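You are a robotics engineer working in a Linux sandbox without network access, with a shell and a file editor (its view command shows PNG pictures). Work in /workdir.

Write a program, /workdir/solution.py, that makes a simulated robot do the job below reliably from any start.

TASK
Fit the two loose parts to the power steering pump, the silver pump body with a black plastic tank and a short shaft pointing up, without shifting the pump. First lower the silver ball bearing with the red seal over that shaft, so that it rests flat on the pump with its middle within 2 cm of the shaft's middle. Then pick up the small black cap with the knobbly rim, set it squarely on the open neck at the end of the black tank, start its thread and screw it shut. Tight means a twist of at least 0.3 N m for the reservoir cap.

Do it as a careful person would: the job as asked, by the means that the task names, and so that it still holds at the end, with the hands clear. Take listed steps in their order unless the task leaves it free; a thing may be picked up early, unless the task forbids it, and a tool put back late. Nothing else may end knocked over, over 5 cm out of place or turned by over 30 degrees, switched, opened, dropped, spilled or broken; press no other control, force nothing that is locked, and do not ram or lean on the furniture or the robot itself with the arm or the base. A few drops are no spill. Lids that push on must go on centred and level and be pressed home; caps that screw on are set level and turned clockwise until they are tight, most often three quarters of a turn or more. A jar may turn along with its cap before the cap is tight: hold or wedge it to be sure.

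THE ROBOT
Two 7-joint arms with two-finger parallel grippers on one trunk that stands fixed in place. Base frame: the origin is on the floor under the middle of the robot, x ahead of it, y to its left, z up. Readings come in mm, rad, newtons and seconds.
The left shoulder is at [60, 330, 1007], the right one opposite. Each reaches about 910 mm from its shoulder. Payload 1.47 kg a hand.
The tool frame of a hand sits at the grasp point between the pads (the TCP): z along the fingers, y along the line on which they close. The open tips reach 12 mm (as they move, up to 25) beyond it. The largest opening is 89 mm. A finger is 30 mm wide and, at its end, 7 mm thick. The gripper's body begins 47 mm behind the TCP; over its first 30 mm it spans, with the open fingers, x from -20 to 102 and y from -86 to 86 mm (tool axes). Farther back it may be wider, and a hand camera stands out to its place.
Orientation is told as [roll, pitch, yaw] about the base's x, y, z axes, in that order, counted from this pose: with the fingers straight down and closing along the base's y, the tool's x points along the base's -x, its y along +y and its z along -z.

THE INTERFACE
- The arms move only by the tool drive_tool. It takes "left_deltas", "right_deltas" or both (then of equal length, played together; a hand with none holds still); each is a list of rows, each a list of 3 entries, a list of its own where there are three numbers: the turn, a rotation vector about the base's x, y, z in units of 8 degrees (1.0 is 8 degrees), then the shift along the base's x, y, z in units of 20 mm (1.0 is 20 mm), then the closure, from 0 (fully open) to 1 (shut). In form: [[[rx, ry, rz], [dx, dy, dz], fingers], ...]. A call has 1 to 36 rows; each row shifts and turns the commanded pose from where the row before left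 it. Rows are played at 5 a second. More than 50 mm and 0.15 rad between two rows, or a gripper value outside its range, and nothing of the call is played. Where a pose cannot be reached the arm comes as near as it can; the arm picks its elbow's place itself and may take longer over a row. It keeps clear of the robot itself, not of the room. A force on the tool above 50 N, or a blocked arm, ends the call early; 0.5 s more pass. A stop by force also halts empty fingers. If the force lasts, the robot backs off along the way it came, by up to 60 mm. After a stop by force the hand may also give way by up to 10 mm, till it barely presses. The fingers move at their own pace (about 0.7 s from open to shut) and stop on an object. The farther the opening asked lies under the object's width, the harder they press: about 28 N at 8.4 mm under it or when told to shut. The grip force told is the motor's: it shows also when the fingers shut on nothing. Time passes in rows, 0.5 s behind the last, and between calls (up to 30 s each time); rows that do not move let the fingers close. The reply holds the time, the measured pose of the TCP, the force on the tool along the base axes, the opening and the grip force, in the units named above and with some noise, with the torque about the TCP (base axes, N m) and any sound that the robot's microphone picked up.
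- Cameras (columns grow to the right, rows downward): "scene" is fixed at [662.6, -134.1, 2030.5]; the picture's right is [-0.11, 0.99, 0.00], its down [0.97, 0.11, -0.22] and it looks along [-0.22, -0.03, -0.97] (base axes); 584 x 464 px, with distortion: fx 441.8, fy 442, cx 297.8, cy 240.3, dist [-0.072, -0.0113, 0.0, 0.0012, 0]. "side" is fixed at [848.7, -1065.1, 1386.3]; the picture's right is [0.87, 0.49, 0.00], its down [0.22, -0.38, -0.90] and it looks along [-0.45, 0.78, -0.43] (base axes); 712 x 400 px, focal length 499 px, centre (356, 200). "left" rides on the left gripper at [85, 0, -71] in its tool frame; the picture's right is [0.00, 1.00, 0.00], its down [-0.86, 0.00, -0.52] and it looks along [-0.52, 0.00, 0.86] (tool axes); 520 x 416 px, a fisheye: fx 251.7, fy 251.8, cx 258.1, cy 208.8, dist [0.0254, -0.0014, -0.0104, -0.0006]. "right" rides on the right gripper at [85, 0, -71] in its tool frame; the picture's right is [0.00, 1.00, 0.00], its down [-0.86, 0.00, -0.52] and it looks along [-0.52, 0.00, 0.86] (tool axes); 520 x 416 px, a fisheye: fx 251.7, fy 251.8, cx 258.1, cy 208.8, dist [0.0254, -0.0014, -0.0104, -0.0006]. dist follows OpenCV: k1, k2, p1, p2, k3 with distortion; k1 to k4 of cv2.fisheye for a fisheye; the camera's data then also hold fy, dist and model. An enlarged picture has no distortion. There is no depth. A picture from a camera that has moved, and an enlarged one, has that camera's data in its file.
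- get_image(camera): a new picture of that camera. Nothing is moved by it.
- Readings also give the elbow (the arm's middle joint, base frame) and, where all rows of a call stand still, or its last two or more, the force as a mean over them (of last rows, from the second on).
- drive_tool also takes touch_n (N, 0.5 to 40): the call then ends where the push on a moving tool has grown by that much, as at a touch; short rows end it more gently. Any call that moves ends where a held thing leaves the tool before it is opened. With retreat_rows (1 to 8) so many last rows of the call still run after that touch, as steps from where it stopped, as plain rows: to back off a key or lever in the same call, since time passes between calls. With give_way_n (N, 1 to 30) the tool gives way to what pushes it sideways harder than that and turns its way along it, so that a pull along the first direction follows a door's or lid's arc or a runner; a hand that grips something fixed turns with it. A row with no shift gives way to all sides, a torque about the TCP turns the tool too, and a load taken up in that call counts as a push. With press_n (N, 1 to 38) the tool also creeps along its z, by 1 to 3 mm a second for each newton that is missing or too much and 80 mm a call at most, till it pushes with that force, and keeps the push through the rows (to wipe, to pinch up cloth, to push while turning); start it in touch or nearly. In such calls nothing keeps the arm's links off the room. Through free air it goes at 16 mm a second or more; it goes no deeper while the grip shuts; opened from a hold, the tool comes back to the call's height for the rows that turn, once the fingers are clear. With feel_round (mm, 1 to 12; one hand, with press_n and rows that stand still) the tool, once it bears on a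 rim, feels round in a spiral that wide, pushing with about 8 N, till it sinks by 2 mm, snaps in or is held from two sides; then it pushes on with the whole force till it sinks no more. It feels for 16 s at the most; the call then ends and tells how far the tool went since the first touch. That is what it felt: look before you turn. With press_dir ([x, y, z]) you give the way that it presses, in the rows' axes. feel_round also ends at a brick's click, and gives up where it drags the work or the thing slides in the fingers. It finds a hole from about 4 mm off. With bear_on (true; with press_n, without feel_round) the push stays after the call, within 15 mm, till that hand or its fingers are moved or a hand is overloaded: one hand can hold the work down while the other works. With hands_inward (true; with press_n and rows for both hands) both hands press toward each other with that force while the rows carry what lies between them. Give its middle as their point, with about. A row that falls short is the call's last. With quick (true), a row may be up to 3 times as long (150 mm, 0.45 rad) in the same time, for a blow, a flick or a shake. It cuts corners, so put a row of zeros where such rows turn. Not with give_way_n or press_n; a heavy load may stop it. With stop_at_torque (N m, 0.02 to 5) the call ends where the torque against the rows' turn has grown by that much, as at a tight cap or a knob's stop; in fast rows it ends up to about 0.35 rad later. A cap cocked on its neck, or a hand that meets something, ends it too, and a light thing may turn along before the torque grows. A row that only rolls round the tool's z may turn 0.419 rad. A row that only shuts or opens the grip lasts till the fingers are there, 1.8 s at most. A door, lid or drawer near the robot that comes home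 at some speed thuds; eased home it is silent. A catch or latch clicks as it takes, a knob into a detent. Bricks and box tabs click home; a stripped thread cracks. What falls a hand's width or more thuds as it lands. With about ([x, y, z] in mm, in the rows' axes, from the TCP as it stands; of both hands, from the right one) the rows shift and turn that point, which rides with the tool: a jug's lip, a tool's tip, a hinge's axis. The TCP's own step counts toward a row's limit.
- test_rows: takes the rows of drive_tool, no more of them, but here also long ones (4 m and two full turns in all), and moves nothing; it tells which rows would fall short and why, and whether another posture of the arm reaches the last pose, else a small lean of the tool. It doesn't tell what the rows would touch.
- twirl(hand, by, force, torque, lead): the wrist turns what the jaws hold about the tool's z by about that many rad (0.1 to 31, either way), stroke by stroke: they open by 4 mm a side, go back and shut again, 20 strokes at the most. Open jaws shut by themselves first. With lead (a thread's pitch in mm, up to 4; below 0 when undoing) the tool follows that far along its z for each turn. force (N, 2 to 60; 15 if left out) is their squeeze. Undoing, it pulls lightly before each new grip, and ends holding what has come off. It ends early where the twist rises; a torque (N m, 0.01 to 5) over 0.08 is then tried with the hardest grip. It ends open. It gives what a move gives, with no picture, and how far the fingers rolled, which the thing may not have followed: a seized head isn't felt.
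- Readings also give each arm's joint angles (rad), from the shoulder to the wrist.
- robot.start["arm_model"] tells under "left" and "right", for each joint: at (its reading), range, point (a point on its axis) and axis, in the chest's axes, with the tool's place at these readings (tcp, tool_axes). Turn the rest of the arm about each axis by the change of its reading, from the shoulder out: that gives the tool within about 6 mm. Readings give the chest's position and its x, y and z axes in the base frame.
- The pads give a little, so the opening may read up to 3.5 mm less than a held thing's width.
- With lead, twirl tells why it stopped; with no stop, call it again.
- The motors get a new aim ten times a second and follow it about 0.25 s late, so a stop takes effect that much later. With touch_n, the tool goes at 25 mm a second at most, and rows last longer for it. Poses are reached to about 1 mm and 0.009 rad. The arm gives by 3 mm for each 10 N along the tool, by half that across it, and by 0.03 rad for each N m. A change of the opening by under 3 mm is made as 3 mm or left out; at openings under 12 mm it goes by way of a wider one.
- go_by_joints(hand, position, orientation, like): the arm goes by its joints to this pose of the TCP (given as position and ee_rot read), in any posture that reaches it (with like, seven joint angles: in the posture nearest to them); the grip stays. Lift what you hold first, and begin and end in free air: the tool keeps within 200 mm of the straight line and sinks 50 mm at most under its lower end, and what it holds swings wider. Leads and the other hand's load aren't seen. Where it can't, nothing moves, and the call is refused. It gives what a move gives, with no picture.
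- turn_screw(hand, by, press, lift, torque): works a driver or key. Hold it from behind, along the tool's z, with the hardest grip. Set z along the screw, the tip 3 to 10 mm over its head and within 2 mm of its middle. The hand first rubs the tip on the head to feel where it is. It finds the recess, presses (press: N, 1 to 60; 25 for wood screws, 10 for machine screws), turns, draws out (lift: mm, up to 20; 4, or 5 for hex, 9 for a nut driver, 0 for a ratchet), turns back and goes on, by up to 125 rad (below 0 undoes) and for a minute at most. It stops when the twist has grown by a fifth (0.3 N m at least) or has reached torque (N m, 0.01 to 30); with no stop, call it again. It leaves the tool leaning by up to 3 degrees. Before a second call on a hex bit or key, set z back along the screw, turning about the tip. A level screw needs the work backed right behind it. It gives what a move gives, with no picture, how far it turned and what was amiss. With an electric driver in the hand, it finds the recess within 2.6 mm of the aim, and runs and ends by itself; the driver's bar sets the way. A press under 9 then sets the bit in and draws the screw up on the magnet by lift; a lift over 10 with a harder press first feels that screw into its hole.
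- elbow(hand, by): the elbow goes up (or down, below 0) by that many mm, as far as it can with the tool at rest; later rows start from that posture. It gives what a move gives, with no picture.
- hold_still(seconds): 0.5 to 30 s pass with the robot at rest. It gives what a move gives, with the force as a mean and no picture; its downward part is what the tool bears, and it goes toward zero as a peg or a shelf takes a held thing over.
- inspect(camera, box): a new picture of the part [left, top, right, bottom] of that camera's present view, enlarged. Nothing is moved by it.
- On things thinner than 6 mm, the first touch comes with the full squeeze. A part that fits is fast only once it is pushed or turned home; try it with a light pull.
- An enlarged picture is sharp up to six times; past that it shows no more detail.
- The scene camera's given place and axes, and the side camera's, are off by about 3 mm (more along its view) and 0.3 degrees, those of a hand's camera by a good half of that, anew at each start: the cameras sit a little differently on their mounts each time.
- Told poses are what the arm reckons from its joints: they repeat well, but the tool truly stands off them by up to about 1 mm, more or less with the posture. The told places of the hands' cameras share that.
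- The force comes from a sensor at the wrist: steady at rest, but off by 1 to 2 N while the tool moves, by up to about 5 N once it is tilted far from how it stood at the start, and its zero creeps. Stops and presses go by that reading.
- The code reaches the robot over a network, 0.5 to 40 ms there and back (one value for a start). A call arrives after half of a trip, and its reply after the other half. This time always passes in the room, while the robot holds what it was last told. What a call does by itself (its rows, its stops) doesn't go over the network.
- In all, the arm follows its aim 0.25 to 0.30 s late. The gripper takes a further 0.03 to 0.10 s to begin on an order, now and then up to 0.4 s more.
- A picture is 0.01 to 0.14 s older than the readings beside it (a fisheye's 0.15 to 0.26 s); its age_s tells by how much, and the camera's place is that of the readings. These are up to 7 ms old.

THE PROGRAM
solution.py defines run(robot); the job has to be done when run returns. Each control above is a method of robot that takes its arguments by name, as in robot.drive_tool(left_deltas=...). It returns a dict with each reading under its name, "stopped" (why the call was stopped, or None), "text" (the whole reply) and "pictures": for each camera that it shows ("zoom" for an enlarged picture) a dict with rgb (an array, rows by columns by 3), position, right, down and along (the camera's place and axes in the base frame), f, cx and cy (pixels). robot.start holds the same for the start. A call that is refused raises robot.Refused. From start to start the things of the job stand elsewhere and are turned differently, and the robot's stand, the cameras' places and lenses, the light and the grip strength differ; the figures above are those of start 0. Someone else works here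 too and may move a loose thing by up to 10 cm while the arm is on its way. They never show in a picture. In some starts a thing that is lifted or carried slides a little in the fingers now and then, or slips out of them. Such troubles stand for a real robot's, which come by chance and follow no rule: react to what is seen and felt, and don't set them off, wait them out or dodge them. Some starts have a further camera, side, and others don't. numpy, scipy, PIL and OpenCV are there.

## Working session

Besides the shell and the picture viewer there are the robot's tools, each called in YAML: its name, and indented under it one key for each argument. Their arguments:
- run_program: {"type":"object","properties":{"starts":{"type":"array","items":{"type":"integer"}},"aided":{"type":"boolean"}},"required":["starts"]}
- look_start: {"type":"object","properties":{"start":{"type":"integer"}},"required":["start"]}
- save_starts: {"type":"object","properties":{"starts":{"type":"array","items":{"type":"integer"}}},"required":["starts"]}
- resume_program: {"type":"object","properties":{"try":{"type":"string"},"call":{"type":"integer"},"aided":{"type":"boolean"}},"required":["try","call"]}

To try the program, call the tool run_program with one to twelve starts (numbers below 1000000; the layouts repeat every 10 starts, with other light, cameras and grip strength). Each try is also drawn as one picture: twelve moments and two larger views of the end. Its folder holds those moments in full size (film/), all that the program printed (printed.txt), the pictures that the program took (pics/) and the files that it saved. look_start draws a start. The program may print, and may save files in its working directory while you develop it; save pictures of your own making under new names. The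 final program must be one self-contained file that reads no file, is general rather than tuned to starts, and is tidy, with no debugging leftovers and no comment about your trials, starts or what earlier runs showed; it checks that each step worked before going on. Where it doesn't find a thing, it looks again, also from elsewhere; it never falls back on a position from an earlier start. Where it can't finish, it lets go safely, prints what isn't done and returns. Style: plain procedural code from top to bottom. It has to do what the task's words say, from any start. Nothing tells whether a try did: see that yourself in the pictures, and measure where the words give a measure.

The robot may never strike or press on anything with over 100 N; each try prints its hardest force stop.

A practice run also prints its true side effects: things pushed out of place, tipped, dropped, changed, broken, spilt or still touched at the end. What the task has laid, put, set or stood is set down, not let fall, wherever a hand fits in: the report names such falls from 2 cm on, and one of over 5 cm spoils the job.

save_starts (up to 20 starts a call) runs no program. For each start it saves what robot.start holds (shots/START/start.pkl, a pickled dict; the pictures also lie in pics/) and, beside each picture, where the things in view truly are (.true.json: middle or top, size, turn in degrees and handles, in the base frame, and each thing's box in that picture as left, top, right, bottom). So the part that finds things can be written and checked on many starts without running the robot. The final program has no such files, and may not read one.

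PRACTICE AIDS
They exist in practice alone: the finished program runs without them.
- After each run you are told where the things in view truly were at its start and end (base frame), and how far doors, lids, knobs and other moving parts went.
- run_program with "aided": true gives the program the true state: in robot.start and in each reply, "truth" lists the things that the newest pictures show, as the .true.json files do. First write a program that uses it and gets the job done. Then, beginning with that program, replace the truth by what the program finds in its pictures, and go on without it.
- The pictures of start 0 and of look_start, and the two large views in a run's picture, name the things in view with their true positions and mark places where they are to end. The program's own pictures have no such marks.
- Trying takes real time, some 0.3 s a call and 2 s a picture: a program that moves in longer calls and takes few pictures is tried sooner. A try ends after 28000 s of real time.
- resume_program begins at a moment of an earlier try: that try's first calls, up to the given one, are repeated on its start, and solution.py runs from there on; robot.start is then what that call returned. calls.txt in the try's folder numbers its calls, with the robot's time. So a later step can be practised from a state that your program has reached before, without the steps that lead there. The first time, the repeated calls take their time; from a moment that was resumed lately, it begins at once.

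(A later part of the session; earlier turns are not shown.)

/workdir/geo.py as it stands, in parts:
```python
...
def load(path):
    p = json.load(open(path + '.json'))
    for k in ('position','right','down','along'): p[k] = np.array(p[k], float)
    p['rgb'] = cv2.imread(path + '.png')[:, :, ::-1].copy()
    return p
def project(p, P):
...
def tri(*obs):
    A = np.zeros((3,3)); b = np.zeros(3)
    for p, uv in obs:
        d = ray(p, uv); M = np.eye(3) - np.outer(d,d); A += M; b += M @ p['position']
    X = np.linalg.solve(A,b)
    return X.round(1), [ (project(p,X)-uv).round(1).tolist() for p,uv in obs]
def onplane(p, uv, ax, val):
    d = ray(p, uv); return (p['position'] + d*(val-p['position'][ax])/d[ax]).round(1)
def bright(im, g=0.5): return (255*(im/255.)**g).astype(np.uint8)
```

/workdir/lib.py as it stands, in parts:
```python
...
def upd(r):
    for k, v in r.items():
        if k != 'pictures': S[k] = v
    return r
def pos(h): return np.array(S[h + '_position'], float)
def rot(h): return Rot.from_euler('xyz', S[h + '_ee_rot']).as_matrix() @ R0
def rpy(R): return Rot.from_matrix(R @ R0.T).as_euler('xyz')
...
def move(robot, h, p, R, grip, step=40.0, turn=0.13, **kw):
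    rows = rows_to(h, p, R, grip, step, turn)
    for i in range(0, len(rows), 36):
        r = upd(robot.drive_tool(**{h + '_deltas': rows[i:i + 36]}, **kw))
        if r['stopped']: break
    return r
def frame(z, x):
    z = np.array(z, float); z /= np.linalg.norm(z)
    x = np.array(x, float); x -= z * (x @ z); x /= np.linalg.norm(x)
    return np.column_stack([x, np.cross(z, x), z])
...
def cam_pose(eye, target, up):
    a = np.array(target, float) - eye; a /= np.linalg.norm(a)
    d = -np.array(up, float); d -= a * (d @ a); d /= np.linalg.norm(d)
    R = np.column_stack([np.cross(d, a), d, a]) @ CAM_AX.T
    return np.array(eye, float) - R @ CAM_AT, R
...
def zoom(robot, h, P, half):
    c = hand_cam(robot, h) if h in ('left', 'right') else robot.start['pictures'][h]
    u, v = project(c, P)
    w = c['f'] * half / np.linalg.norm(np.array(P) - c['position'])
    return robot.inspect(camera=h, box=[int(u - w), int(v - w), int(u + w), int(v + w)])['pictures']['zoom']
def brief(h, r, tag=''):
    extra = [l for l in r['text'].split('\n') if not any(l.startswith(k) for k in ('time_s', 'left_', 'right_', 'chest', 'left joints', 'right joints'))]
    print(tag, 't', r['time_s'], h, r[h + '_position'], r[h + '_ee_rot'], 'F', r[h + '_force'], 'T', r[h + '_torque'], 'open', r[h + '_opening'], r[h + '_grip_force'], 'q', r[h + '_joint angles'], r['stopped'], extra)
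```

```bash
cd /workdir; cat > mont.py <<'EOF'
import sys,glob,cv2,numpy as np,os
# mont.py out cols size gamma files...
out,cols,size,g=sys.argv[1],int(sys.argv[2]),int(sys.argv[3]),float(sys.argv[4])
ims=[]
for f in sys.argv[5:]:
    im=cv2.imread(f); im=(255*(im/255.)**g).astype(np.uint8)
    s=size/max(im.shape[:2]); im=cv2.resize(im,None,fx=s,fy=s,interpolation=cv2.INTER_AREA if s<1 else cv2.INTER_CUBIC)
    c=np.zeros((size,size,3),np.uint8); c[:im.shape[0],:im.shape[1]]=im[:size,:size]
    parts=f.split('/')
    cv2.putText(c,(parts[1] if len(parts)>2 else '')+' '+os.path.basename(f)[:-4],(3,14),0,0.45,(0,255,255),1); ims.append(c)
while len(ims)%cols: ims.append(np.zeros_like(ims[0]))
cv2.imwrite(out,np.vstack([np.hstack(ims[i:i+cols]) for i in range(0,len(ims),cols)]))
EOF
python3 mont.py v/a.png 4 450 0.65 $(ls runs/003_start0/pics/*zoom.png | head -12)
```

```text
(no output)
```

View /workdir/v/a.png

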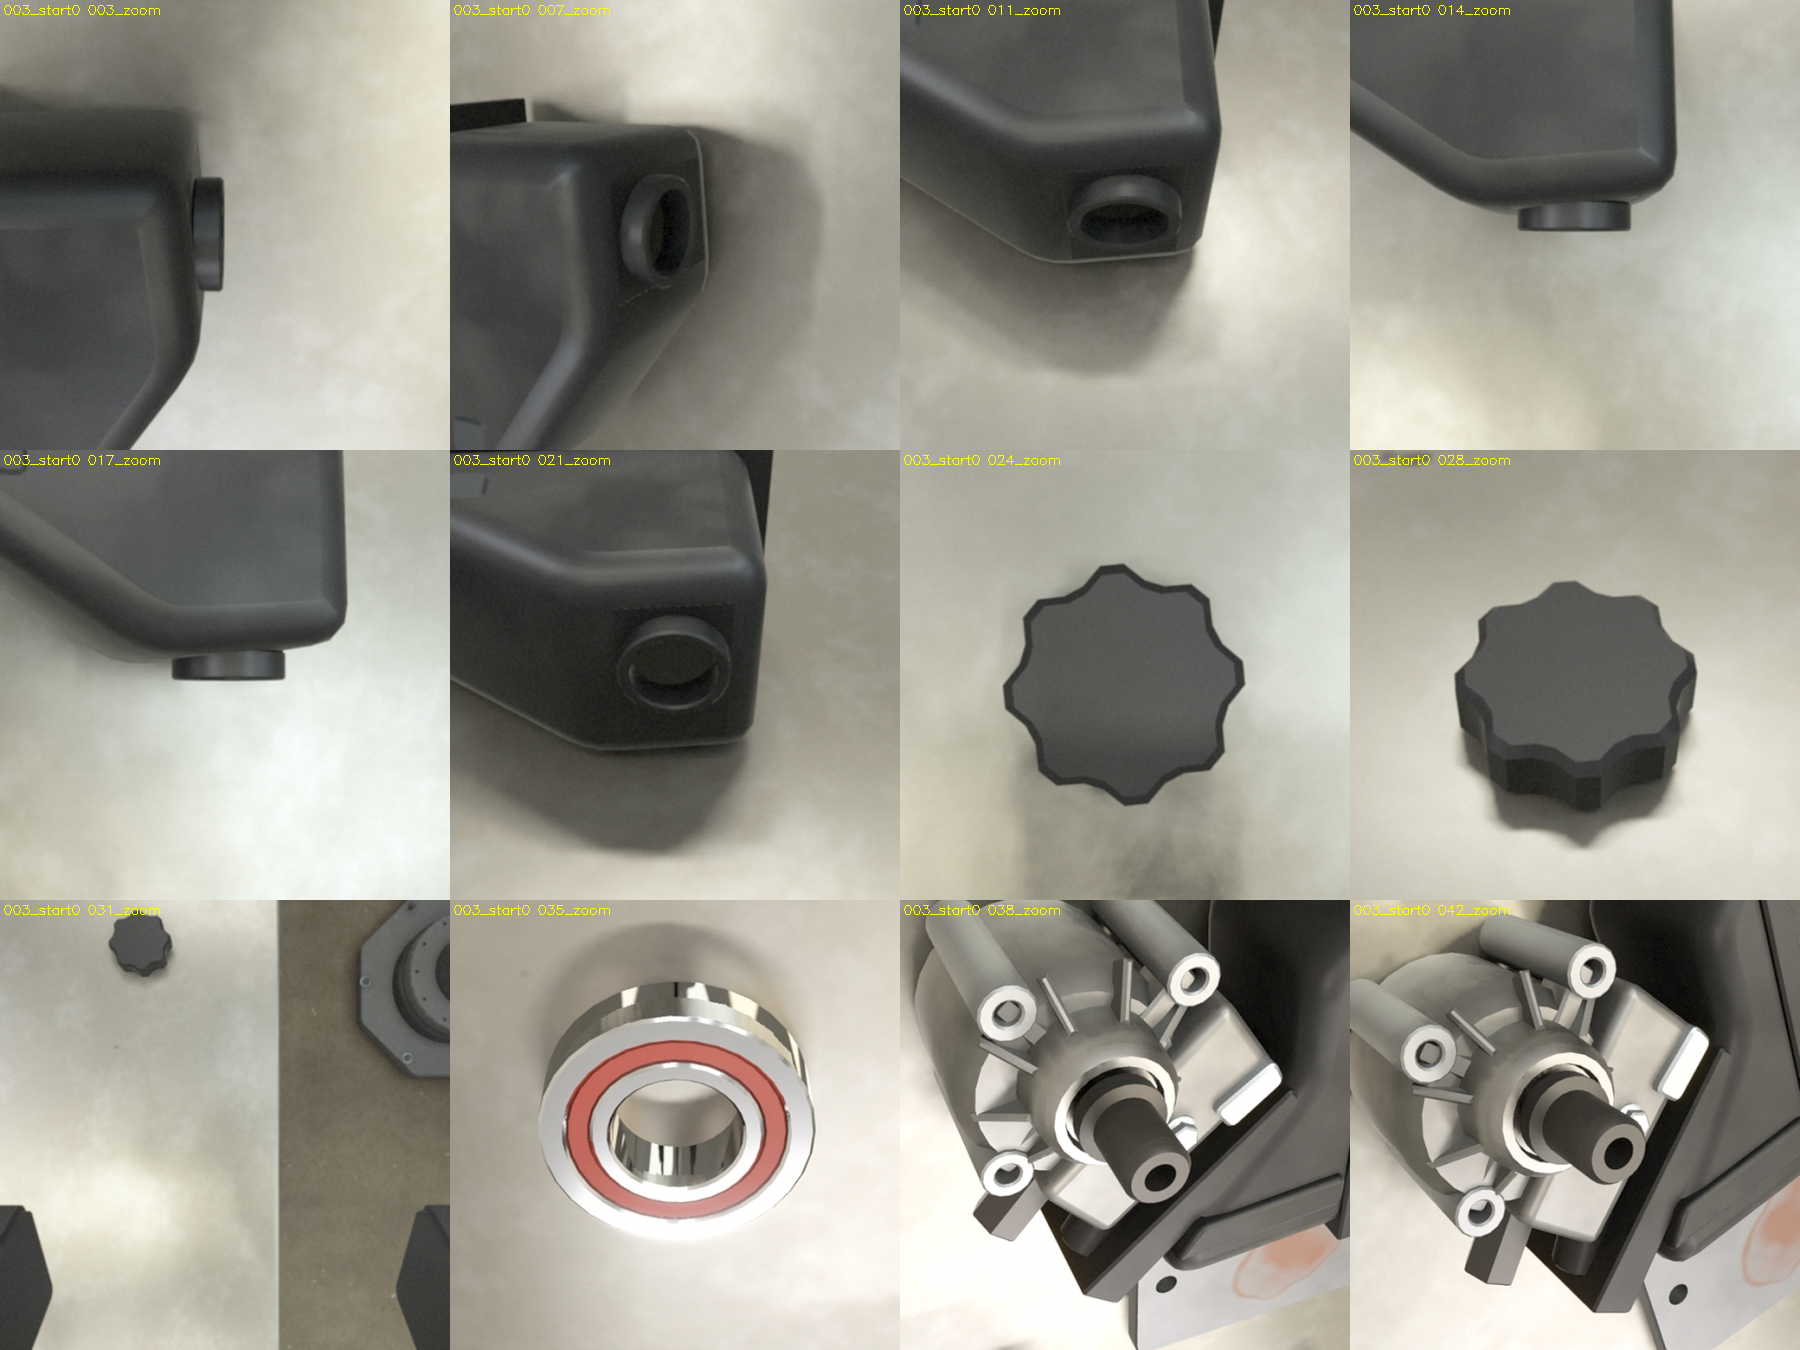

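```bash
cd /workdir; cat > m1.py <<'EOF'
from geo import *
from scipy.ndimage import map_coordinates
d='runs/003_start0/pics/'
def prof(p,A,B,n=200):
    t=np.linspace(0,1,n)[:,None]; P=np.array(A)*(1-t)+np.array(B)*t
    uv=project(p,P); g=map_coordinates(p['rgb'].mean(2),[uv[:,1],uv[:,0]],order=1)
    h=(np.median(g[:15])+np.median(g[-15:]))/2
    i=np.argmax(g>h); f=(h-g[i-1])/(g[i]-g[i-1])
    return P[i-1]*(1-f)+P[i]*f
rays=[]
for n in ['003','014','017']:
    p=load(d+n+'_zoom'); print(n,p['position'],p['f'])
    a=prof(p,[640,49.5,903],[628,49.5,903]); b=prof(p,[660,49.5,903],[672,49.5,903]); c=[prof(p,[x,47,903],[x,57,903])[1].round(2) for x in (638,644,650,656,662)]
    print(a.round(2),b.round(2),c)
    for q,s in ((a,-1),(b,1)):
        v=(q-p['position'])[[0,2]]; v/=np.linalg.norm(v); nrm=np.array([-v[1],v[0]]); nrm*=np.sign(nrm[0])*s
        rays.append((nrm,nrm@q[[0,2]]))
A=np.array([[n[0],n[1],1] for n,_ in rays]); b=np.array([c for _,c in rays])
x=np.linalg.lstsq(A,b,rcond=None)[0]; print(x,A@x-b)
a,b=load(d+'038_zoom'),load(d+'042_zoom')
k=520/450
print('top',tri((a,(k*254,k*283)),(b,(k*267,k*260))))
print(onplane(a,(k*254,k*283),2,969.5),onplane(b,(k*267,k*260),2,969.5))
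def ortho(p,c,half,z,s=8):
    g=np.arange(-half*s,half*s)/s
    X,Y=np.meshgrid(c[0]+g,c[1]+g,indexing='ij'); uv=project(p,np.stack([X,Y,0*X+z],-1)).astype(np.float32)
    im=cv2.remap(bright(p['rgb'],.7),uv[...,0],uv[...,1],cv2.INTER_LINEAR)
    return im
ims=[]
for p,c,z,rs in [(load(d+'024_zoom'),(620,220),875,(19,22)),(load(d+'035_zoom'),(754,-443),876,(15,20,25,31)),(a,(674,-122.5),969.5,(4,8,9.5)),(a,(674,-122.5),940,(12,15,18))]:
    im=ortho(p,c,35,z,7)
    for r in rs: cv2.circle(im,(245,245),int(r*7),(0,255,0),1)
    ims.append(im)
cv2.imwrite('v/a.png',np.hstack(ims)[:,:,::-1])
EOF
python3 m1.py
```

```text
003 [ 558.2   55.1 1108.6] 933.5
[635.28  49.5  903.  ] [668.88  49.5  903.  ] [np.float64(49.9), np.float64(50.09), np.float64(50.08), np.float64(50.01), np.float64(50.0)]
014 [ 649.7   54.4 1109.8] 849.4
[634.44  49.5  903.  ] [666.31  49.5  903.  ] [np.float64(50.84), np.float64(51.04), np.float64(51.05), np.float64(51.16), np.float64(50.97)]
017 [ 711.6   55.5 1109.8] 888.6
[633.15  49.5  903.  ] [666.31  49.5  903.  ] [np.float64(50.59), np.float64(50.82), np.float64(50.9), np.float64(50.88), np.float64(50.78)]
[650.56639718 905.02586378  15.50575174] [ 0.48486188  0.33754458 -0.42450177 -0.02450766 -0.06413757 -0.30925945]
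top (array([ 676.1, -122.2,  966.4]), [[2.2, -0.1], [-2.0, 0.9]])
[ 673.  -124.2  969.5] [ 673.9 -123.   969.5]
```

View /workdir/v/a.png

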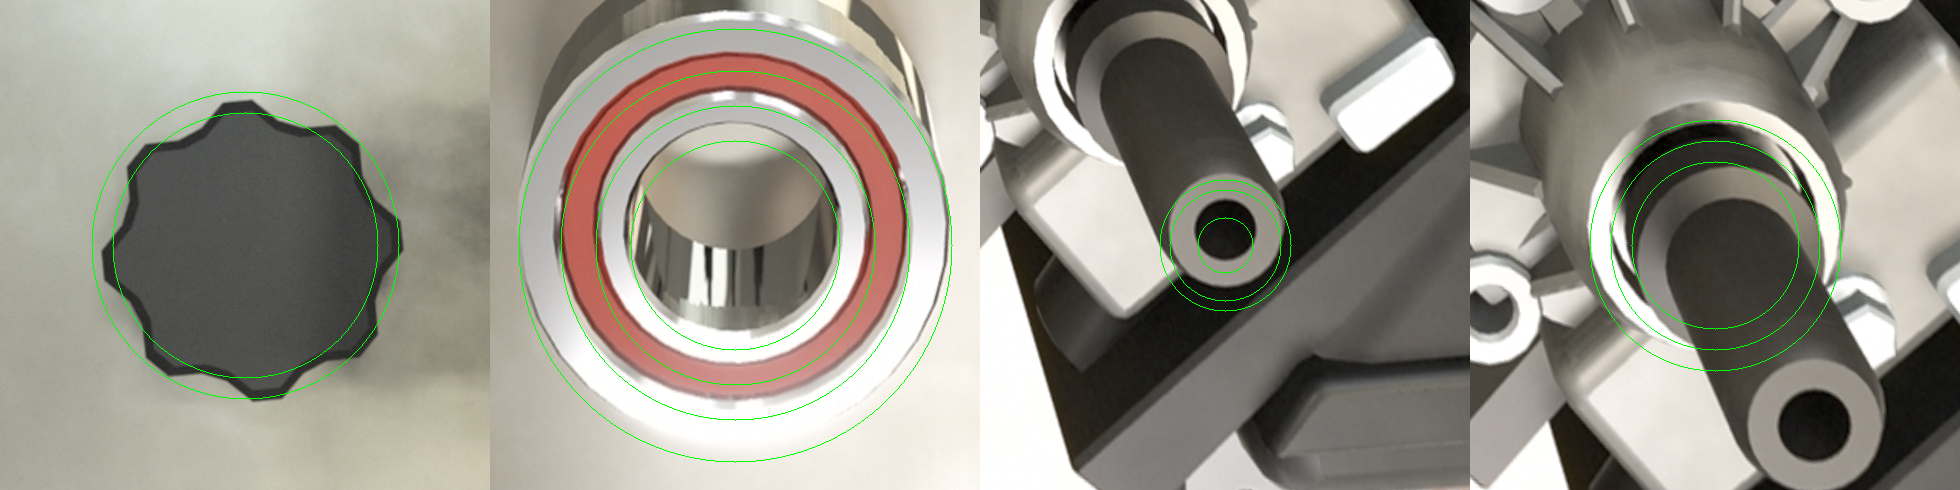

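```bash
cd /workdir; cat >> lib.py <<'EOF'
def tip_reach(op): return 12 + np.sqrt(55**2 - (35.465 - (88.8 - op) / 2)**2) - 42.04
def closure(op): return float(np.clip(1 - op / 88.8, 0, 1))
def truth(r, name):
    for t in r.get('truth') or []:
        if t['name'] == name: return t
def still(robot, h, grip, n=2, **kw):
    return upd(robot.drive_tool(**{h + '_deltas': [[[0, 0, 0], [0, 0, 0], grip]] * n}, **kw))
def tilted(a, u, al):
    a = np.array(a, float); u = np.array(u, float)
    return frame(a * np.cos(al) - u * np.sin(al), u * np.cos(al) + a * np.sin(al))
def joints(robot, h, p, R, **kw):
    return upd(robot.go_by_joints(hand=h, position=np.array(p, float).tolist(), orientation=rpy(R).tolist(), **kw))
EOF
cat lib.py > solution.py; cat >> solution.py <<'EOF'
def run(robot):
    upd(robot.start)
    cap = np.array(truth(robot.start, 'reservoir cap')['centre']); cap[2] = 860
    neck = np.array(truth(robot.start, 'power steering pump')['centre']) + [-45.5, 106, 5]
    al = np.radians(25); h = 'left'
    ang = np.radians(180 + 22.5 + 3)
    R = tilted([0, 0, -1], [np.cos(ang), np.sin(ang), 0], al)
    u = np.array([np.cos(ang), np.sin(ang), 0])
    corner = R @ [15, 0, tip_reach(41)]
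    p = cap + u * 10 + [0, 0, 1.5] - corner
    print('p', p)
    brief(h, move(robot, h, p + [0, 0, 60], R, closure(60)))
    zoom(robot, h, cap, 50)
    pe, Re = cam_pose([560, 20, 1080], cap, [0, 0, 1])
    brief('right', joints(robot, 'right', [450, -250, 1150], Re))
    brief('right', move(robot, 'right', [480, -20, 1080], Re, 0))
    brief(h, move(robot, h, p, R, closure(60), step=10, touch_n=4))
    zoom(robot, 'right', cap, 60)
    brief(h, still(robot, h, 1, 1))
    zoom(robot, 'right', cap, 60)
    zoom(robot, h, cap, 50)
    rim = rot(h).T @ (cap - pos(h)); print('rim in tool', rim)
    brief(h, move(robot, h, p + [0, 0, 100], R, 1))
    R2 = tilted([0, -1, 0], [0, 0, 1], al)
    r = move(robot, h, neck + [0, 60, 40] - R2 @ rim, R2, 1); brief(h, r)
    zoom(robot, h, pos(h) + rot(h) @ rim, 50)
    pe, Re = cam_pose(neck + [-200, 0, 100], neck, [0, 0, 1])
    brief('right', move(robot, 'right', pe, Re, 0))
    zoom(robot, 'right', pos(h) + rot(h) @ rim, 50)
    r = move(robot, h, neck + [0, 8, 0] - R2 @ rim, R2, 1, step=10, touch_n=4); brief(h, r)
    zoom(robot, 'right', neck, 50)
    zoom(robot, h, neck, 50)
    r = robot.get_image(camera='side'); print(r['truth'])
    zoom(robot, 'side', neck + [0, 80, 0], 200)
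EOF
```

```text
(no output)
```

run_program:
  starts: [0]
  aided: true

```text
start 0: the program ran to its end; ended at 26 s after 19 calls; force stops 0; side effects: steering pump/cap tipped; steering pump/cap is still touched; picture: runs/004_start0/film.png
truly, at the start (base frame, mm): sealed ball bearing middle [754.0, -443.0, 868.0], turned -167.0 degrees; power steering pump middle [696.0, -56.0, 900.0], turned 0.0 degrees; reservoir cap middle [620.0, 220.0, 867.0], turned -90.0 degrees
truly, at the end (base frame, mm): sealed ball bearing middle [754.0, -443.0, 868.0], turned -167.0 degrees; power steering pump middle [696.0, -56.0, 900.0], turned 0.0 degrees; reservoir cap middle [650.0, 66.0, 904.0], turned 0.0 degrees; bare steel backing plate middle [835.0, 0.0, 865.0], turned -90.0 degrees; pump shaft middle [674.0, -122.0, 953.0], turned to 0.0 degrees (shut 0.0, open 360.0); wire brush middle [835.0, 270.0, 880.0], turned -90.0 degrees; machined pump bracket middle [1031.0, 48.0, 871.0], turned -90.0 degrees; steering hose fitting middle [1041.0, 183.0, 870.0], turned -90.0 degrees
truly, parts that move: pump shaft turns from 0 (shut) to 360 (open) degrees: 0 at the start, 0 to 0 on the way, 0 at the end
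217.4, 888.5] [0.0, -0.435, 0.445] F [0.0, 0.9, -0.6] T [-0.14, -0.04, -0.05] open 60.0 0.1 q [0.651, 0.248, -0.407, 2.117, -0.394, 0.496, -2.105] None []
 t 14.6 left [614.5, 217.4, 888.9] [0.0, -0.435, 0.445] F [-0.2, 1.1, -0.6] T [-0.14, -0.05, -0.05] open 43.9 27.5 q [0.651, 0.246, -0.407, 2.117, -0.394, 0.496, -2.105] None []
rim in tool [ 6.66177213e+00 -2.07306116e-02  2.87722151e+01]
 t 15.9 left [613.0, 217.4, 989.3] [0.0, -0.435, 0.445] F [-0.2, 1.0, -1.4] T [-0.12, -0.1, -0.06] open 43.9 28.3 q [0.648, 0.093, -0.374, 1.995, -0.367, 0.763, -2.187] None []
 t 19.4 left [651.9, 139.2, 952.4] [0.003, 1.136, 1.573] F [-0.2, -1.8, 1.4] T [0.29, 0.01, 0.06] open 43.9 28.2 q [0.119, 0.581, -0.199, 1.597, 1.272, 1.428, -2.161] None []
 t 22.4 right [517.5, 30.7, 967.4] [1.424, 1.525, -1.365] F [0.4, -0.2, 0.0] T [0.11, 0.04, 0.03] open 88.8 0.1 q [3.009, -2.021, -1.41, 2.234, -0.305, -1.653, -2.009] None ['right hand out of reach, approached as far as the arm can: row 9 (row 9: joint 2, 6 at its end (1 is at the shoulder); short by 15.0 mm and 0.122 rad)']
 t 25.6 left [650.2, 86.6, 911.3] [0.002, 1.133, 1.578] F [-0.4, -2.1, 1.4] T [0.31, 0.01, 0.08] open 43.9 28.0 q [0.213, 0.639, -0.185, 1.623, 1.351, 1.318, -2.206] None []
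[{'name': 'sealed ball bearing', 'centre': [754.0, -443.0, 868.0], 'size': [62.0, 62.0, 16.0], 'yaw': -167.0, 'tilt': 0, 'foot_top_z': [860.0, 876.0]}, {'name': 'power steering pump', 'centre': [696.0, -56.0, 900.0], 'size': [145.0, 80.0, 212.0], 'yaw': 0.0, 'tilt': 90, 'foot_top_z': [860.0, 940.0]}, {'name': 'reservoir cap', 'centre': [650.0, 66.0, 904.0], 'size': [44.0, 44.0, 15.0], 'yaw': 0.0, 'tilt': 90, 'foot_top_z': [875.0, 934.0]}, {'name': 'bare steel backing plate', 'centre': [835.0, 0.0, 865.0], 'size': [170.0, 90.0, 10.0], 'yaw': -90.0, 'tilt': 0, 'foot_top_z': [860.0, 870.0]}, {'name': 'pump shaft', 'centre': [674.0, -122.0, 953.0], 'moves': 'turns', 'axis': [0.0, 0.0, 1.0], 'pivot': [674.0, -122.0, 860.0], 'now': 0.0, 'shut_open': [0.0, 360.0]}, {'name': 'wire brush', 'centre': [835.0, 270.0, 880.0], 'size': [266.0, 30.0, 40.0], 'yaw': -90.0, 'tilt': 0, 'foot_top_z': [860.0, 900.0], 'handles': [[835.0, 346.0, 893.0]]}, {'name': 'machined pump bracket', 'centre': [1031.0, 48.0, 871.0], 'size': [167.0, 162.0, 22.0], 'yaw': -90.0, 'tilt': 0, 'foot_top_z': [860.0, 882.0]}, {'name': 'steering hose fitting', 'centre': [1041.0, 183.0, 870.0], 'size': [67.0, 68.0, 21.0], 'yaw': -90.0, 'tilt': 3, 'foot_top_z': [858.0, 882.0]}]
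```

```bash
cd /workdir; head -8 runs/004_start0/printed.txt | cut -c1-300; cat runs/004_start0/calls.txt; python3 mont.py v/a.png 3 520 0.65 $(ls runs/004_start0/pics/*zoom.png)
```

```text
p [614.19252855 217.22997821 889.34627691]
 t 2.7 left [614.8, 216.5, 950.8] [0.0, -0.435, 0.445] F [0.5, 0.8, -0.7] T [-0.11, 0.02, -0.03] open 60.0 0.0 q [0.674, 0.147, -0.412, 2.049, -0.37, 0.66, -2.161] None []
 t 7.9 right [449.9, -249.8, 1150.1] [-0.004, 1.307, -1.862] F [-0.2, 0.2, 0.2] T [0.07, 0.01, 0.0] open 88.8 0.0 q [0.88, -0.866, -0.937, 2.412, 0.702, 0.956, -1.611] None []
 t 9.9 right [480.5, -20.6, 1079.6] [0.003, 1.297, -1.86] F [0.5, -0.1, 0.2] T [0.09, 0.04, 0.11] open 88.8 0.0 q [1.655, -0.595, -1.058, 2.386, 1.393, 0.351, -2.077] None []
 t 12.9 left [614.5, 217.4, 888.5] [0.0, -0.435, 0.445] F [0.0, 0.9, -0.6] T [-0.14, -0.04, -0.05] open 60.0 0.1 q [0.651, 0.248, -0.407, 2.117, -0.394, 0.496, -2.105] None []
 t 14.6 left [614.5, 217.4, 888.9] [0.0, -0.435, 0.445] F [-0.2, 1.1, -0.6] T [-0.14, -0.05, -0.05] open 43.9 27.5 q [0.651, 0.246, -0.407, 2.117, -0.394, 0.496, -2.105] None []
rim in tool [ 6.66177213e+00 -2.07306116e-02  2.87722151e+01]
 t 15.9 left [613.0, 217.4, 989.3] [0.0, -0.435, 0.445] F [-0.2, 1.0, -1.4] T [-0.12, -0.1, -0.06] open 43.9 28.3 q [0.648, 0.093, -0.374, 1.995, -0.367, 0.763, -2.187] None []
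1 2.7 s drive_tool
2 2.7 s inspect
3 7.9 s go_by_joints
4 9.9 s drive_tool
5 12.9 s drive_tool
6 12.9 s inspect
7 14.6 s drive_tool
8 14.6 s inspect
9 14.7 s inspect
10 15.9 s drive_tool
11 19.4 s drive_tool
12 19.5 s inspect
13 22.4 s drive_tool
14 22.4 s inspect
15 25.6 s drive_tool
16 25.6 s inspect
17 25.7 s inspect
18 25.7 s get_image
19 25.7 s inspect
```

View /workdir/v/a.png

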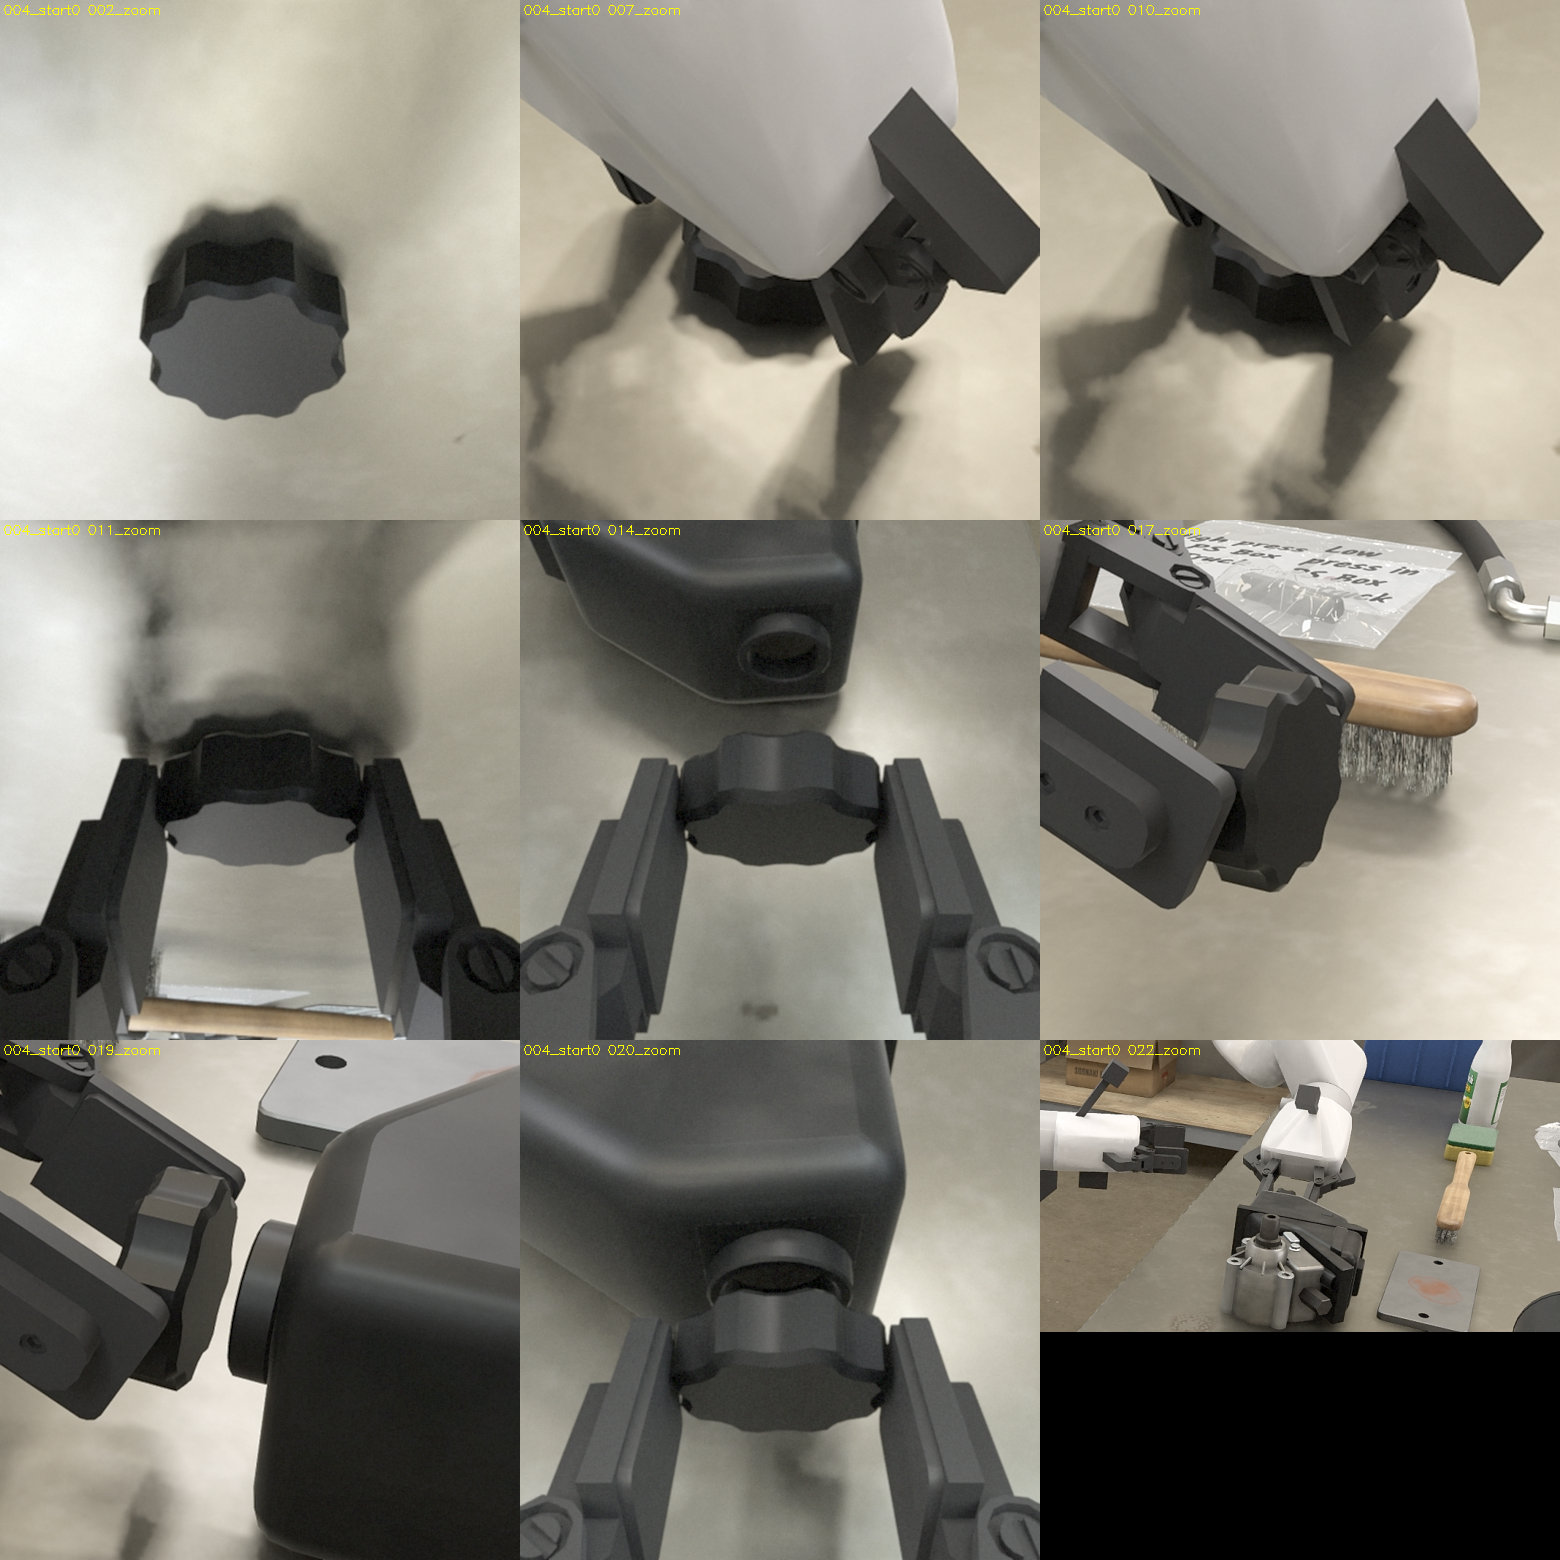

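```bash
cd /workdir; cat >> lib.py <<'EOF'
def tr(robot, cam='side', names=('reservoir cap', 'power steering pump')):
    r = robot.get_image(camera=cam)
    for n in names:
        t = truth(r, n)
        print('   truth', t and {k: v for k, v in t.items() if k not in ('size',)})
EOF
cat lib.py > solution.py; cat >> solution.py <<'EOF'
def run(robot):
    h = 'left'
    brief(h, upd(robot.hold_still(seconds=0.5)))
    rim = np.array([6.66, 0, 28.77]); neck = np.array([650.5, 50, 905])
    a = np.array([0, -1., 0])
    # lean back first
    def turn(deg, n, grip, adv=0, **kw):
        rows = [[(a * deg / 8 / n).tolist(), (a * adv / 20 / n).tolist(), grip]] * n
        r = upd(robot.drive_tool(left_deltas=rows, about=(rot(h) @ rim).tolist(), **kw))
        brief(h, r, 'turn %s rim %s' % (deg, (pos(h) + rot(h) @ rim).round(1)))
        return r
    turn(-25, 5, 1)
    r = upd(robot.drive_tool(left_deltas=[[[0, 0, 0], [0, -0.05, 0], 1]] * 20, touch_n=3)); brief(h, r, 'touch rim %s' % (pos(h) + rot(h) @ rim).round(1))
    brief(h, upd(robot.hold_still(seconds=0.5)))
    zoom(robot, 'right', neck, 50)
    for i in range(5):
        turn(10, 4, 1, press_n=5, press_dir=[0, -1, 0])
    brief(h, upd(robot.hold_still(seconds=0.5)))
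    zoom(robot, 'right', neck, 50)
    r = upd(robot.drive_tool(left_deltas=[[[0, 0, 0], [0, 0.025, 0], 1]] * 6)); brief(h, r, 'pull rim %s' % (pos(h) + rot(h) @ rim).round(1))
    brief(h, upd(robot.hold_still(seconds=0.5)))
    zoom(robot, 'right', neck, 50)
    tr(robot, 'left')
EOF
```

```text
(no output)
```

resume_program:
  try: "004_start0"
  call: 15
  aided: true

```text
start 0: the program ran to its end; ended at 43 s after 16 calls; force stops 0; side effects: steering pump/cap is still touched; picture: runs/005_start0/film.png
truly, at the start (base frame, mm): sealed ball bearing middle [754.0, -443.0, 868.0], turned -167.0 degrees; power steering pump middle [696.0, -56.0, 900.0], turned 0.0 degrees; reservoir cap middle [620.0, 220.0, 867.0], turned -90.0 degrees
truly, at the end (base frame, mm): sealed ball bearing middle [754.0, -443.0, 868.0], turned -167.0 degrees; power steering pump middle [696.0, -58.0, 900.0], turned 0.0 degrees; reservoir cap middle [651.0, 57.0, 904.0], turned 0.0 degrees; bare steel backing plate middle [835.0, 0.0, 865.0], turned -90.0 degrees; pump shaft middle [675.0, -124.0, 953.0], turned to -0.0 degrees (shut 0.0, open 360.0); wire brush middle [835.0, 270.0, 880.0], turned -90.0 degrees; machined pump bracket middle [1031.0, 48.0, 871.0], turned -90.0 degrees; steering hose fitting middle [1041.0, 183.0, 870.0], turned -90.0 degrees
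truly, parts that move: pump shaft turns from 0 (shut) to 360 (open) degrees: 0 at the start, 0 to 0 on the way, -0 at the end
.4 904.8] t 31.0 left [652.1, 79.3, 910.4] [0.831, 0.965, 2.309] F [-0.1, -1.9, 1.6] T [0.36, -0.02, -0.01] open 43.9 27.7 q [0.164, 0.799, -0.166, 1.375, 1.267, 1.525, -1.726] stopped in row 11 (left hand): the force on the tool changed by as much as was asked; the commanded pose now lies on the row's line, as far along as the tool got ["stopped in row 11 (left hand): the force on the tool changed by as much as was asked; the commanded pose now lies on the row's line, as far along as the tool got"]
 t 32.0 left [652.1, 79.3, 910.4] [0.831, 0.965, 2.309] F [0.0, -2.2, 1.8] T [0.36, -0.01, -0.01] open 43.9 27.8 q [0.164, 0.799, -0.166, 1.375, 1.267, 1.525, -1.726] None []
turn 10 rim [651.2  49.9 904.8] t 33.4 left [652.8, 78.8, 910.8] [0.56, 1.065, 2.072] F [-2.8, 4.8, 3.0] T [0.36, 0.03, -0.19] open 43.9 27.7 q [0.182, 0.737, -0.164, 1.466, 1.283, 1.435, -1.906] None []
turn 10 rim [651.2  49.3 904.8] t 34.8 left [651.6, 78.2, 911.0] [0.201, 1.122, 1.756] F [-0.3, 3.8, 2.4] T [0.33, 0.03, -0.12] open 43.9 27.8 q [0.199, 0.668, -0.155, 1.571, 1.318, 1.335, -2.098] None []
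turn 10 rim [650.9  49.  904.8] t 36.1 left [650.2, 77.9, 911.0] [-0.201, 1.122, 1.393] F [-1.8, 4.6, 2.3] T [0.31, 0.06, -0.16] open 43.9 28.1 q [0.208, 0.613, -0.143, 1.662, 1.37, 1.248, -2.297] None []
turn 10 rim [650.8  48.8 904.9] t 37.5 left [649.1, 77.7, 910.9] [-0.56, 1.063, 1.074] F [-1.5, 4.8, 2.8] T [0.35, 0.08, -0.14] open 43.9 28.2 q [0.209, 0.565, -0.126, 1.744, 1.438, 1.171, -2.51] None []
turn 10 rim [650.8  48.7 904.9] t 38.9 left [648.0, 77.5, 910.6] [-0.832, 0.958, 0.845] F [-1.4, 4.5, 2.5] T [0.28, 0.09, -0.1] open 43.9 27.8 q [0.209, 0.529, -0.106, 1.817, 1.525, 1.108, -2.738] None []
 t 39.9 left [648.0, 77.5, 910.7] [-0.831, 0.956, 0.846] F [-1.7, 4.5, 2.7] T [0.32, 0.08, -0.1] open 43.9 27.4 q [0.211, 0.527, -0.106, 1.817, 1.525, 1.107, -2.737] None []
pull rim [650.8  48.7 904.9] t 41.7 left [648.0, 77.5, 910.6] [-0.834, 0.958, 0.841] F [-1.0, 1.8, 2.1] T [0.33, 0.06, 0.02] open 43.9 27.8 q [0.208, 0.529, -0.105, 1.817, 1.525, 1.108, -2.74] None []
 t 42.7 left [648.0, 77.5, 910.6] [-0.836, 0.958, 0.841] F [-0.2, 1.4, 1.9] T [0.36, 0.05, -0.01] open 43.9 27.8 q [0.208, 0.529, -0.105, 1.817, 1.527, 1.11, -2.74] None []
   truth {'name': 'reservoir cap', 'centre': [651.0, 57.0, 904.0], 'yaw': 0.0, 'tilt': 90, 'foot_top_z': [873.0, 935.0]}
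   truth {'name': 'power steering pump', 'centre': [696.0, -58.0, 900.0], 'yaw': 0.0, 'tilt': 90, 'foot_top_z': [860.0, 940.0]}
```

```bash
cd /workdir; head -3 runs/005_start0/printed.txt | cut -c1-300; cat runs/005_start0/calls.txt | tail -18; ls runs/005_start0/pics; python3 mont.py v/a.png 3 420 0.65 $(ls runs/005_start0/pics/*zoom.png | tail -3)
```

```text
 t 26.6 left [650.4, 86.6, 911.7] [0.002, 1.132, 1.577] F [-0.5, -2.0, 1.4] T [0.29, -0.01, 0.09] open 43.9 27.8 q [0.213, 0.637, -0.185, 1.623, 1.351, 1.318, -2.204] None []
turn -25 rim [649.9  58.1 905.2] t 28.4 left [652.4, 87.0, 910.8] [0.831, 0.965, 2.308] F [-0.4, -2.3, 1.5] T [0.31, -0.04, 0.03] open 43.9 27.8 q [0.155, 0.799, -0.173, 1.377, 1.264, 1.538, -1.731] None []
touch rim [649.7  50.4 904.8] t 31.0 left [652.1, 79.3, 910.4] [0.831, 0.965, 2.309] F [-0.1, -1.9, 1.6] T [0.36, -0.02, -0.01] open 43.9 27.7 q [0.164, 0.799, -0.166, 1.375, 1.267, 1.525, -1.726] stopped in row 11 (left hand): the force on the tool changed by as much as was asked; the commanded pos
14 22.4 s inspect
15 25.6 s drive_tool
16 26.6 s hold_still
17 28.4 s drive_tool
18 31.0 s drive_tool
19 32.0 s hold_still
20 32.0 s inspect
21 33.4 s drive_tool
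22 34.8 s drive_tool
23 36.1 s drive_tool
24 37.5 s drive_tool
25 38.9 s drive_tool
26 39.9 s hold_still
27 39.9 s inspect
28 41.7 s drive_tool
29 42.7 s hold_still
30 42.7 s inspect
31 42.8 s get_image
025_zoom.json
025_zoom.png
034_zoom.json
034_zoom.png
037_zoom.json
037_zoom.png
038_left.json
038_left.png
```

View /workdir/v/a.png

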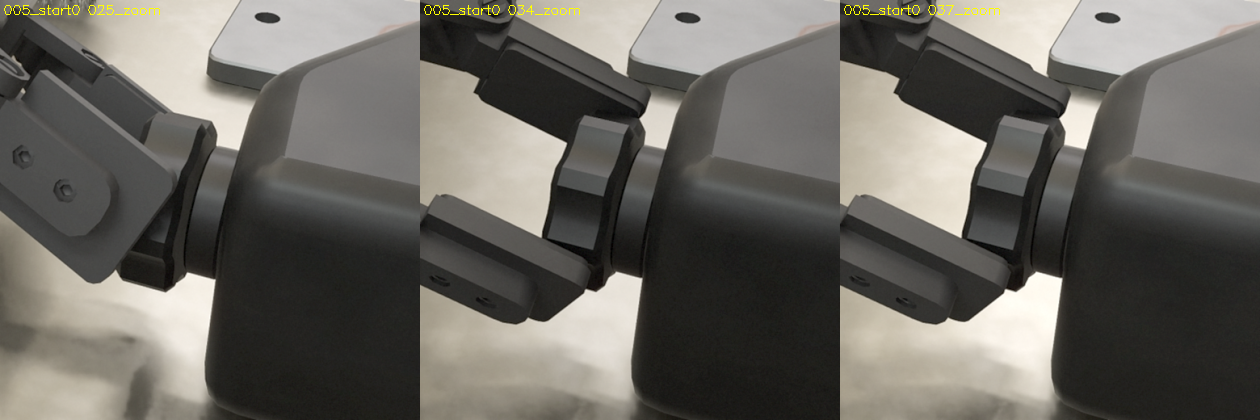

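```bash
cd /workdir; cat >> lib.py <<'EOF'
def fb(h, r, tag, rim):
    extra = [l[:150] for l in r['text'].split('\n') if not any(l.startswith(k) for k in ('time_s', 'left_', 'right_', 'chest', 'left joints', 'right joints'))]
    print(tag, r['time_s'], 'rim', (pos(h) + rot(h) @ rim).round(1), 'F', r[h + '_force'], 'T', r[h + '_torque'], r[h + '_opening'], r[h + '_grip_force'], extra)
EOF
cat lib.py > solution.py; cat >> solution.py <<'EOF'
def run(robot):
    h = 'left'
    rim = np.array([6.66, 0, 28.77]); neck = np.array([650.5, 50, 905])
    fb(h, upd(robot.hold_still(seconds=0.5)), '', rim)
    for i in range(6):
        r = upd(robot.drive_tool(left_deltas=[[[0, 0, 0], [0, 0.025, 0], 1]] * 2 + [[[0, 0, 0], [0, 0, 0], 1]] * 3)); fb(h, r, 'pull', rim)
    zoom(robot, 'right', neck, 50)
    tr(robot, 'left')
EOF
```

```text
(no output)
```

resume_program:
  try: "005_start0"
  call: 29
  aided: true

```text
start 0: the program ran to its end; ended at 53 s after 9 calls; force stops 0; side effects: steering pump/cap is still touched; picture: runs/006_start0/film.png
truly, at the start (base frame, mm): sealed ball bearing middle [754.0, -443.0, 868.0], turned -167.0 degrees; power steering pump middle [696.0, -56.0, 900.0], turned 0.0 degrees; reservoir cap middle [620.0, 220.0, 867.0], turned -90.0 degrees
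truly, at the end (base frame, mm): sealed ball bearing middle [754.0, -443.0, 868.0], turned -167.0 degrees; power steering pump middle [696.0, -58.0, 900.0], turned 0.0 degrees; reservoir cap middle [650.0, 57.0, 904.0], turned 0.0 degrees; pump shaft middle [674.0, -124.0, 953.0], turned to -0.0 degrees (shut 0.0, open 360.0); bare steel backing plate middle [835.0, 0.0, 865.0], turned -90.0 degrees; wire brush middle [835.0, 270.0, 880.0], turned -90.0 degrees; machined pump bracket middle [1031.0, 48.0, 871.0], turned -90.0 degrees; steering hose fitting middle [1041.0, 183.0, 870.0], turned -90.0 degrees
truly, parts that move: pump shaft turns from 0 (shut) to 360 (open) degrees: 0 at the start, 0 to 0 on the way, -0 at the end
 43.7 rim [650.9  48.6 905. ] F [-0.9, 1.8, 2.1] T [0.31, 0.06, 0.01] 43.9 27.9 []
pull 45.3 rim [650.9  48.5 905. ] F [1.0, 0.7, 1.8] T [0.34, 0.05, 0.0] 43.9 27.9 []
pull 46.9 rim [650.8  48.4 904.9] F [1.7, 0.1, 1.1] T [0.33, 0.04, 0.07] 43.9 27.6 []
pull 48.4 rim [650.3  48.5 904.8] F [2.4, -1.2, 0.8] T [0.3, 0.03, 0.15] 43.9 27.5 []
pull 50.0 rim [650.3  48.5 904.9] F [0.9, -3.4, 1.4] T [0.26, 0.03, 0.14] 43.9 27.9 []
pull 51.6 rim [650.2  48.5 904.9] F [1.8, -5.1, 1.1] T [0.22, 0.03, 0.16] 43.9 27.9 []
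pull 53.1 rim [650.2  48.5 905. ] F [2.7, -6.4, 0.8] T [0.22, 0.03, 0.19] 43.9 27.6 []
   truth {'name': 'reservoir cap', 'centre': [650.0, 57.0, 904.0], 'yaw': 0.0, 'tilt': 90, 'foot_top_z': [873.0, 935.0]}
   truth {'name': 'power steering pump', 'centre': [696.0, -58.0, 900.0], 'yaw': 0.0, 'tilt': 90, 'foot_top_z': [860.0, 940.0]}
```

```bash
cd /workdir; cat lib.py > solution.py; cat >> solution.py <<'EOF'
def run(robot):
    h = 'left'
    rim = np.array([6.66, 0, 28.77]); a = np.array([0, -1., 0])
    fb(h, upd(robot.hold_still(seconds=0.5)), '', rim)
    def turn(deg, n, grip, adv=0, hold=0, **kw):
        rows = [[(a * deg / 8 / n).tolist(), (a * adv / 20 / n).tolist(), grip]] * n + [[[0, 0, 0], [0, 0, 0], grip]] * hold
        r = upd(robot.drive_tool(left_deltas=rows, about=(rot(h) @ rim).tolist(), **kw))
        fb(h, r, 'turn %s' % deg, rim)
        return r
    fb(h, still(robot, h, closure(54), 3), 'open', rim)
    for i in range(10):
        turn(-50, 7, closure(54), adv=-2.5 if i == 0 else 0, hold=2)
        fb(h, still(robot, h, 1, 4), 'shut', rim)
        r = turn(50, 14, 1, hold=2, stop_at_torque=0.4)
        if r['stopped']: break
        fb(h, still(robot, h, closure(54), 3), 'open', rim)
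    fb(h, upd(robot.hold_still(seconds=0.5)), '', rim)
    zoom(robot, 'right', [650.5, 50, 905], 50)
    fb(h, still(robot, h, closure(54), 3), 'open', rim)
    tr(robot, 'left')
EOF
```

```text
(no output)
```

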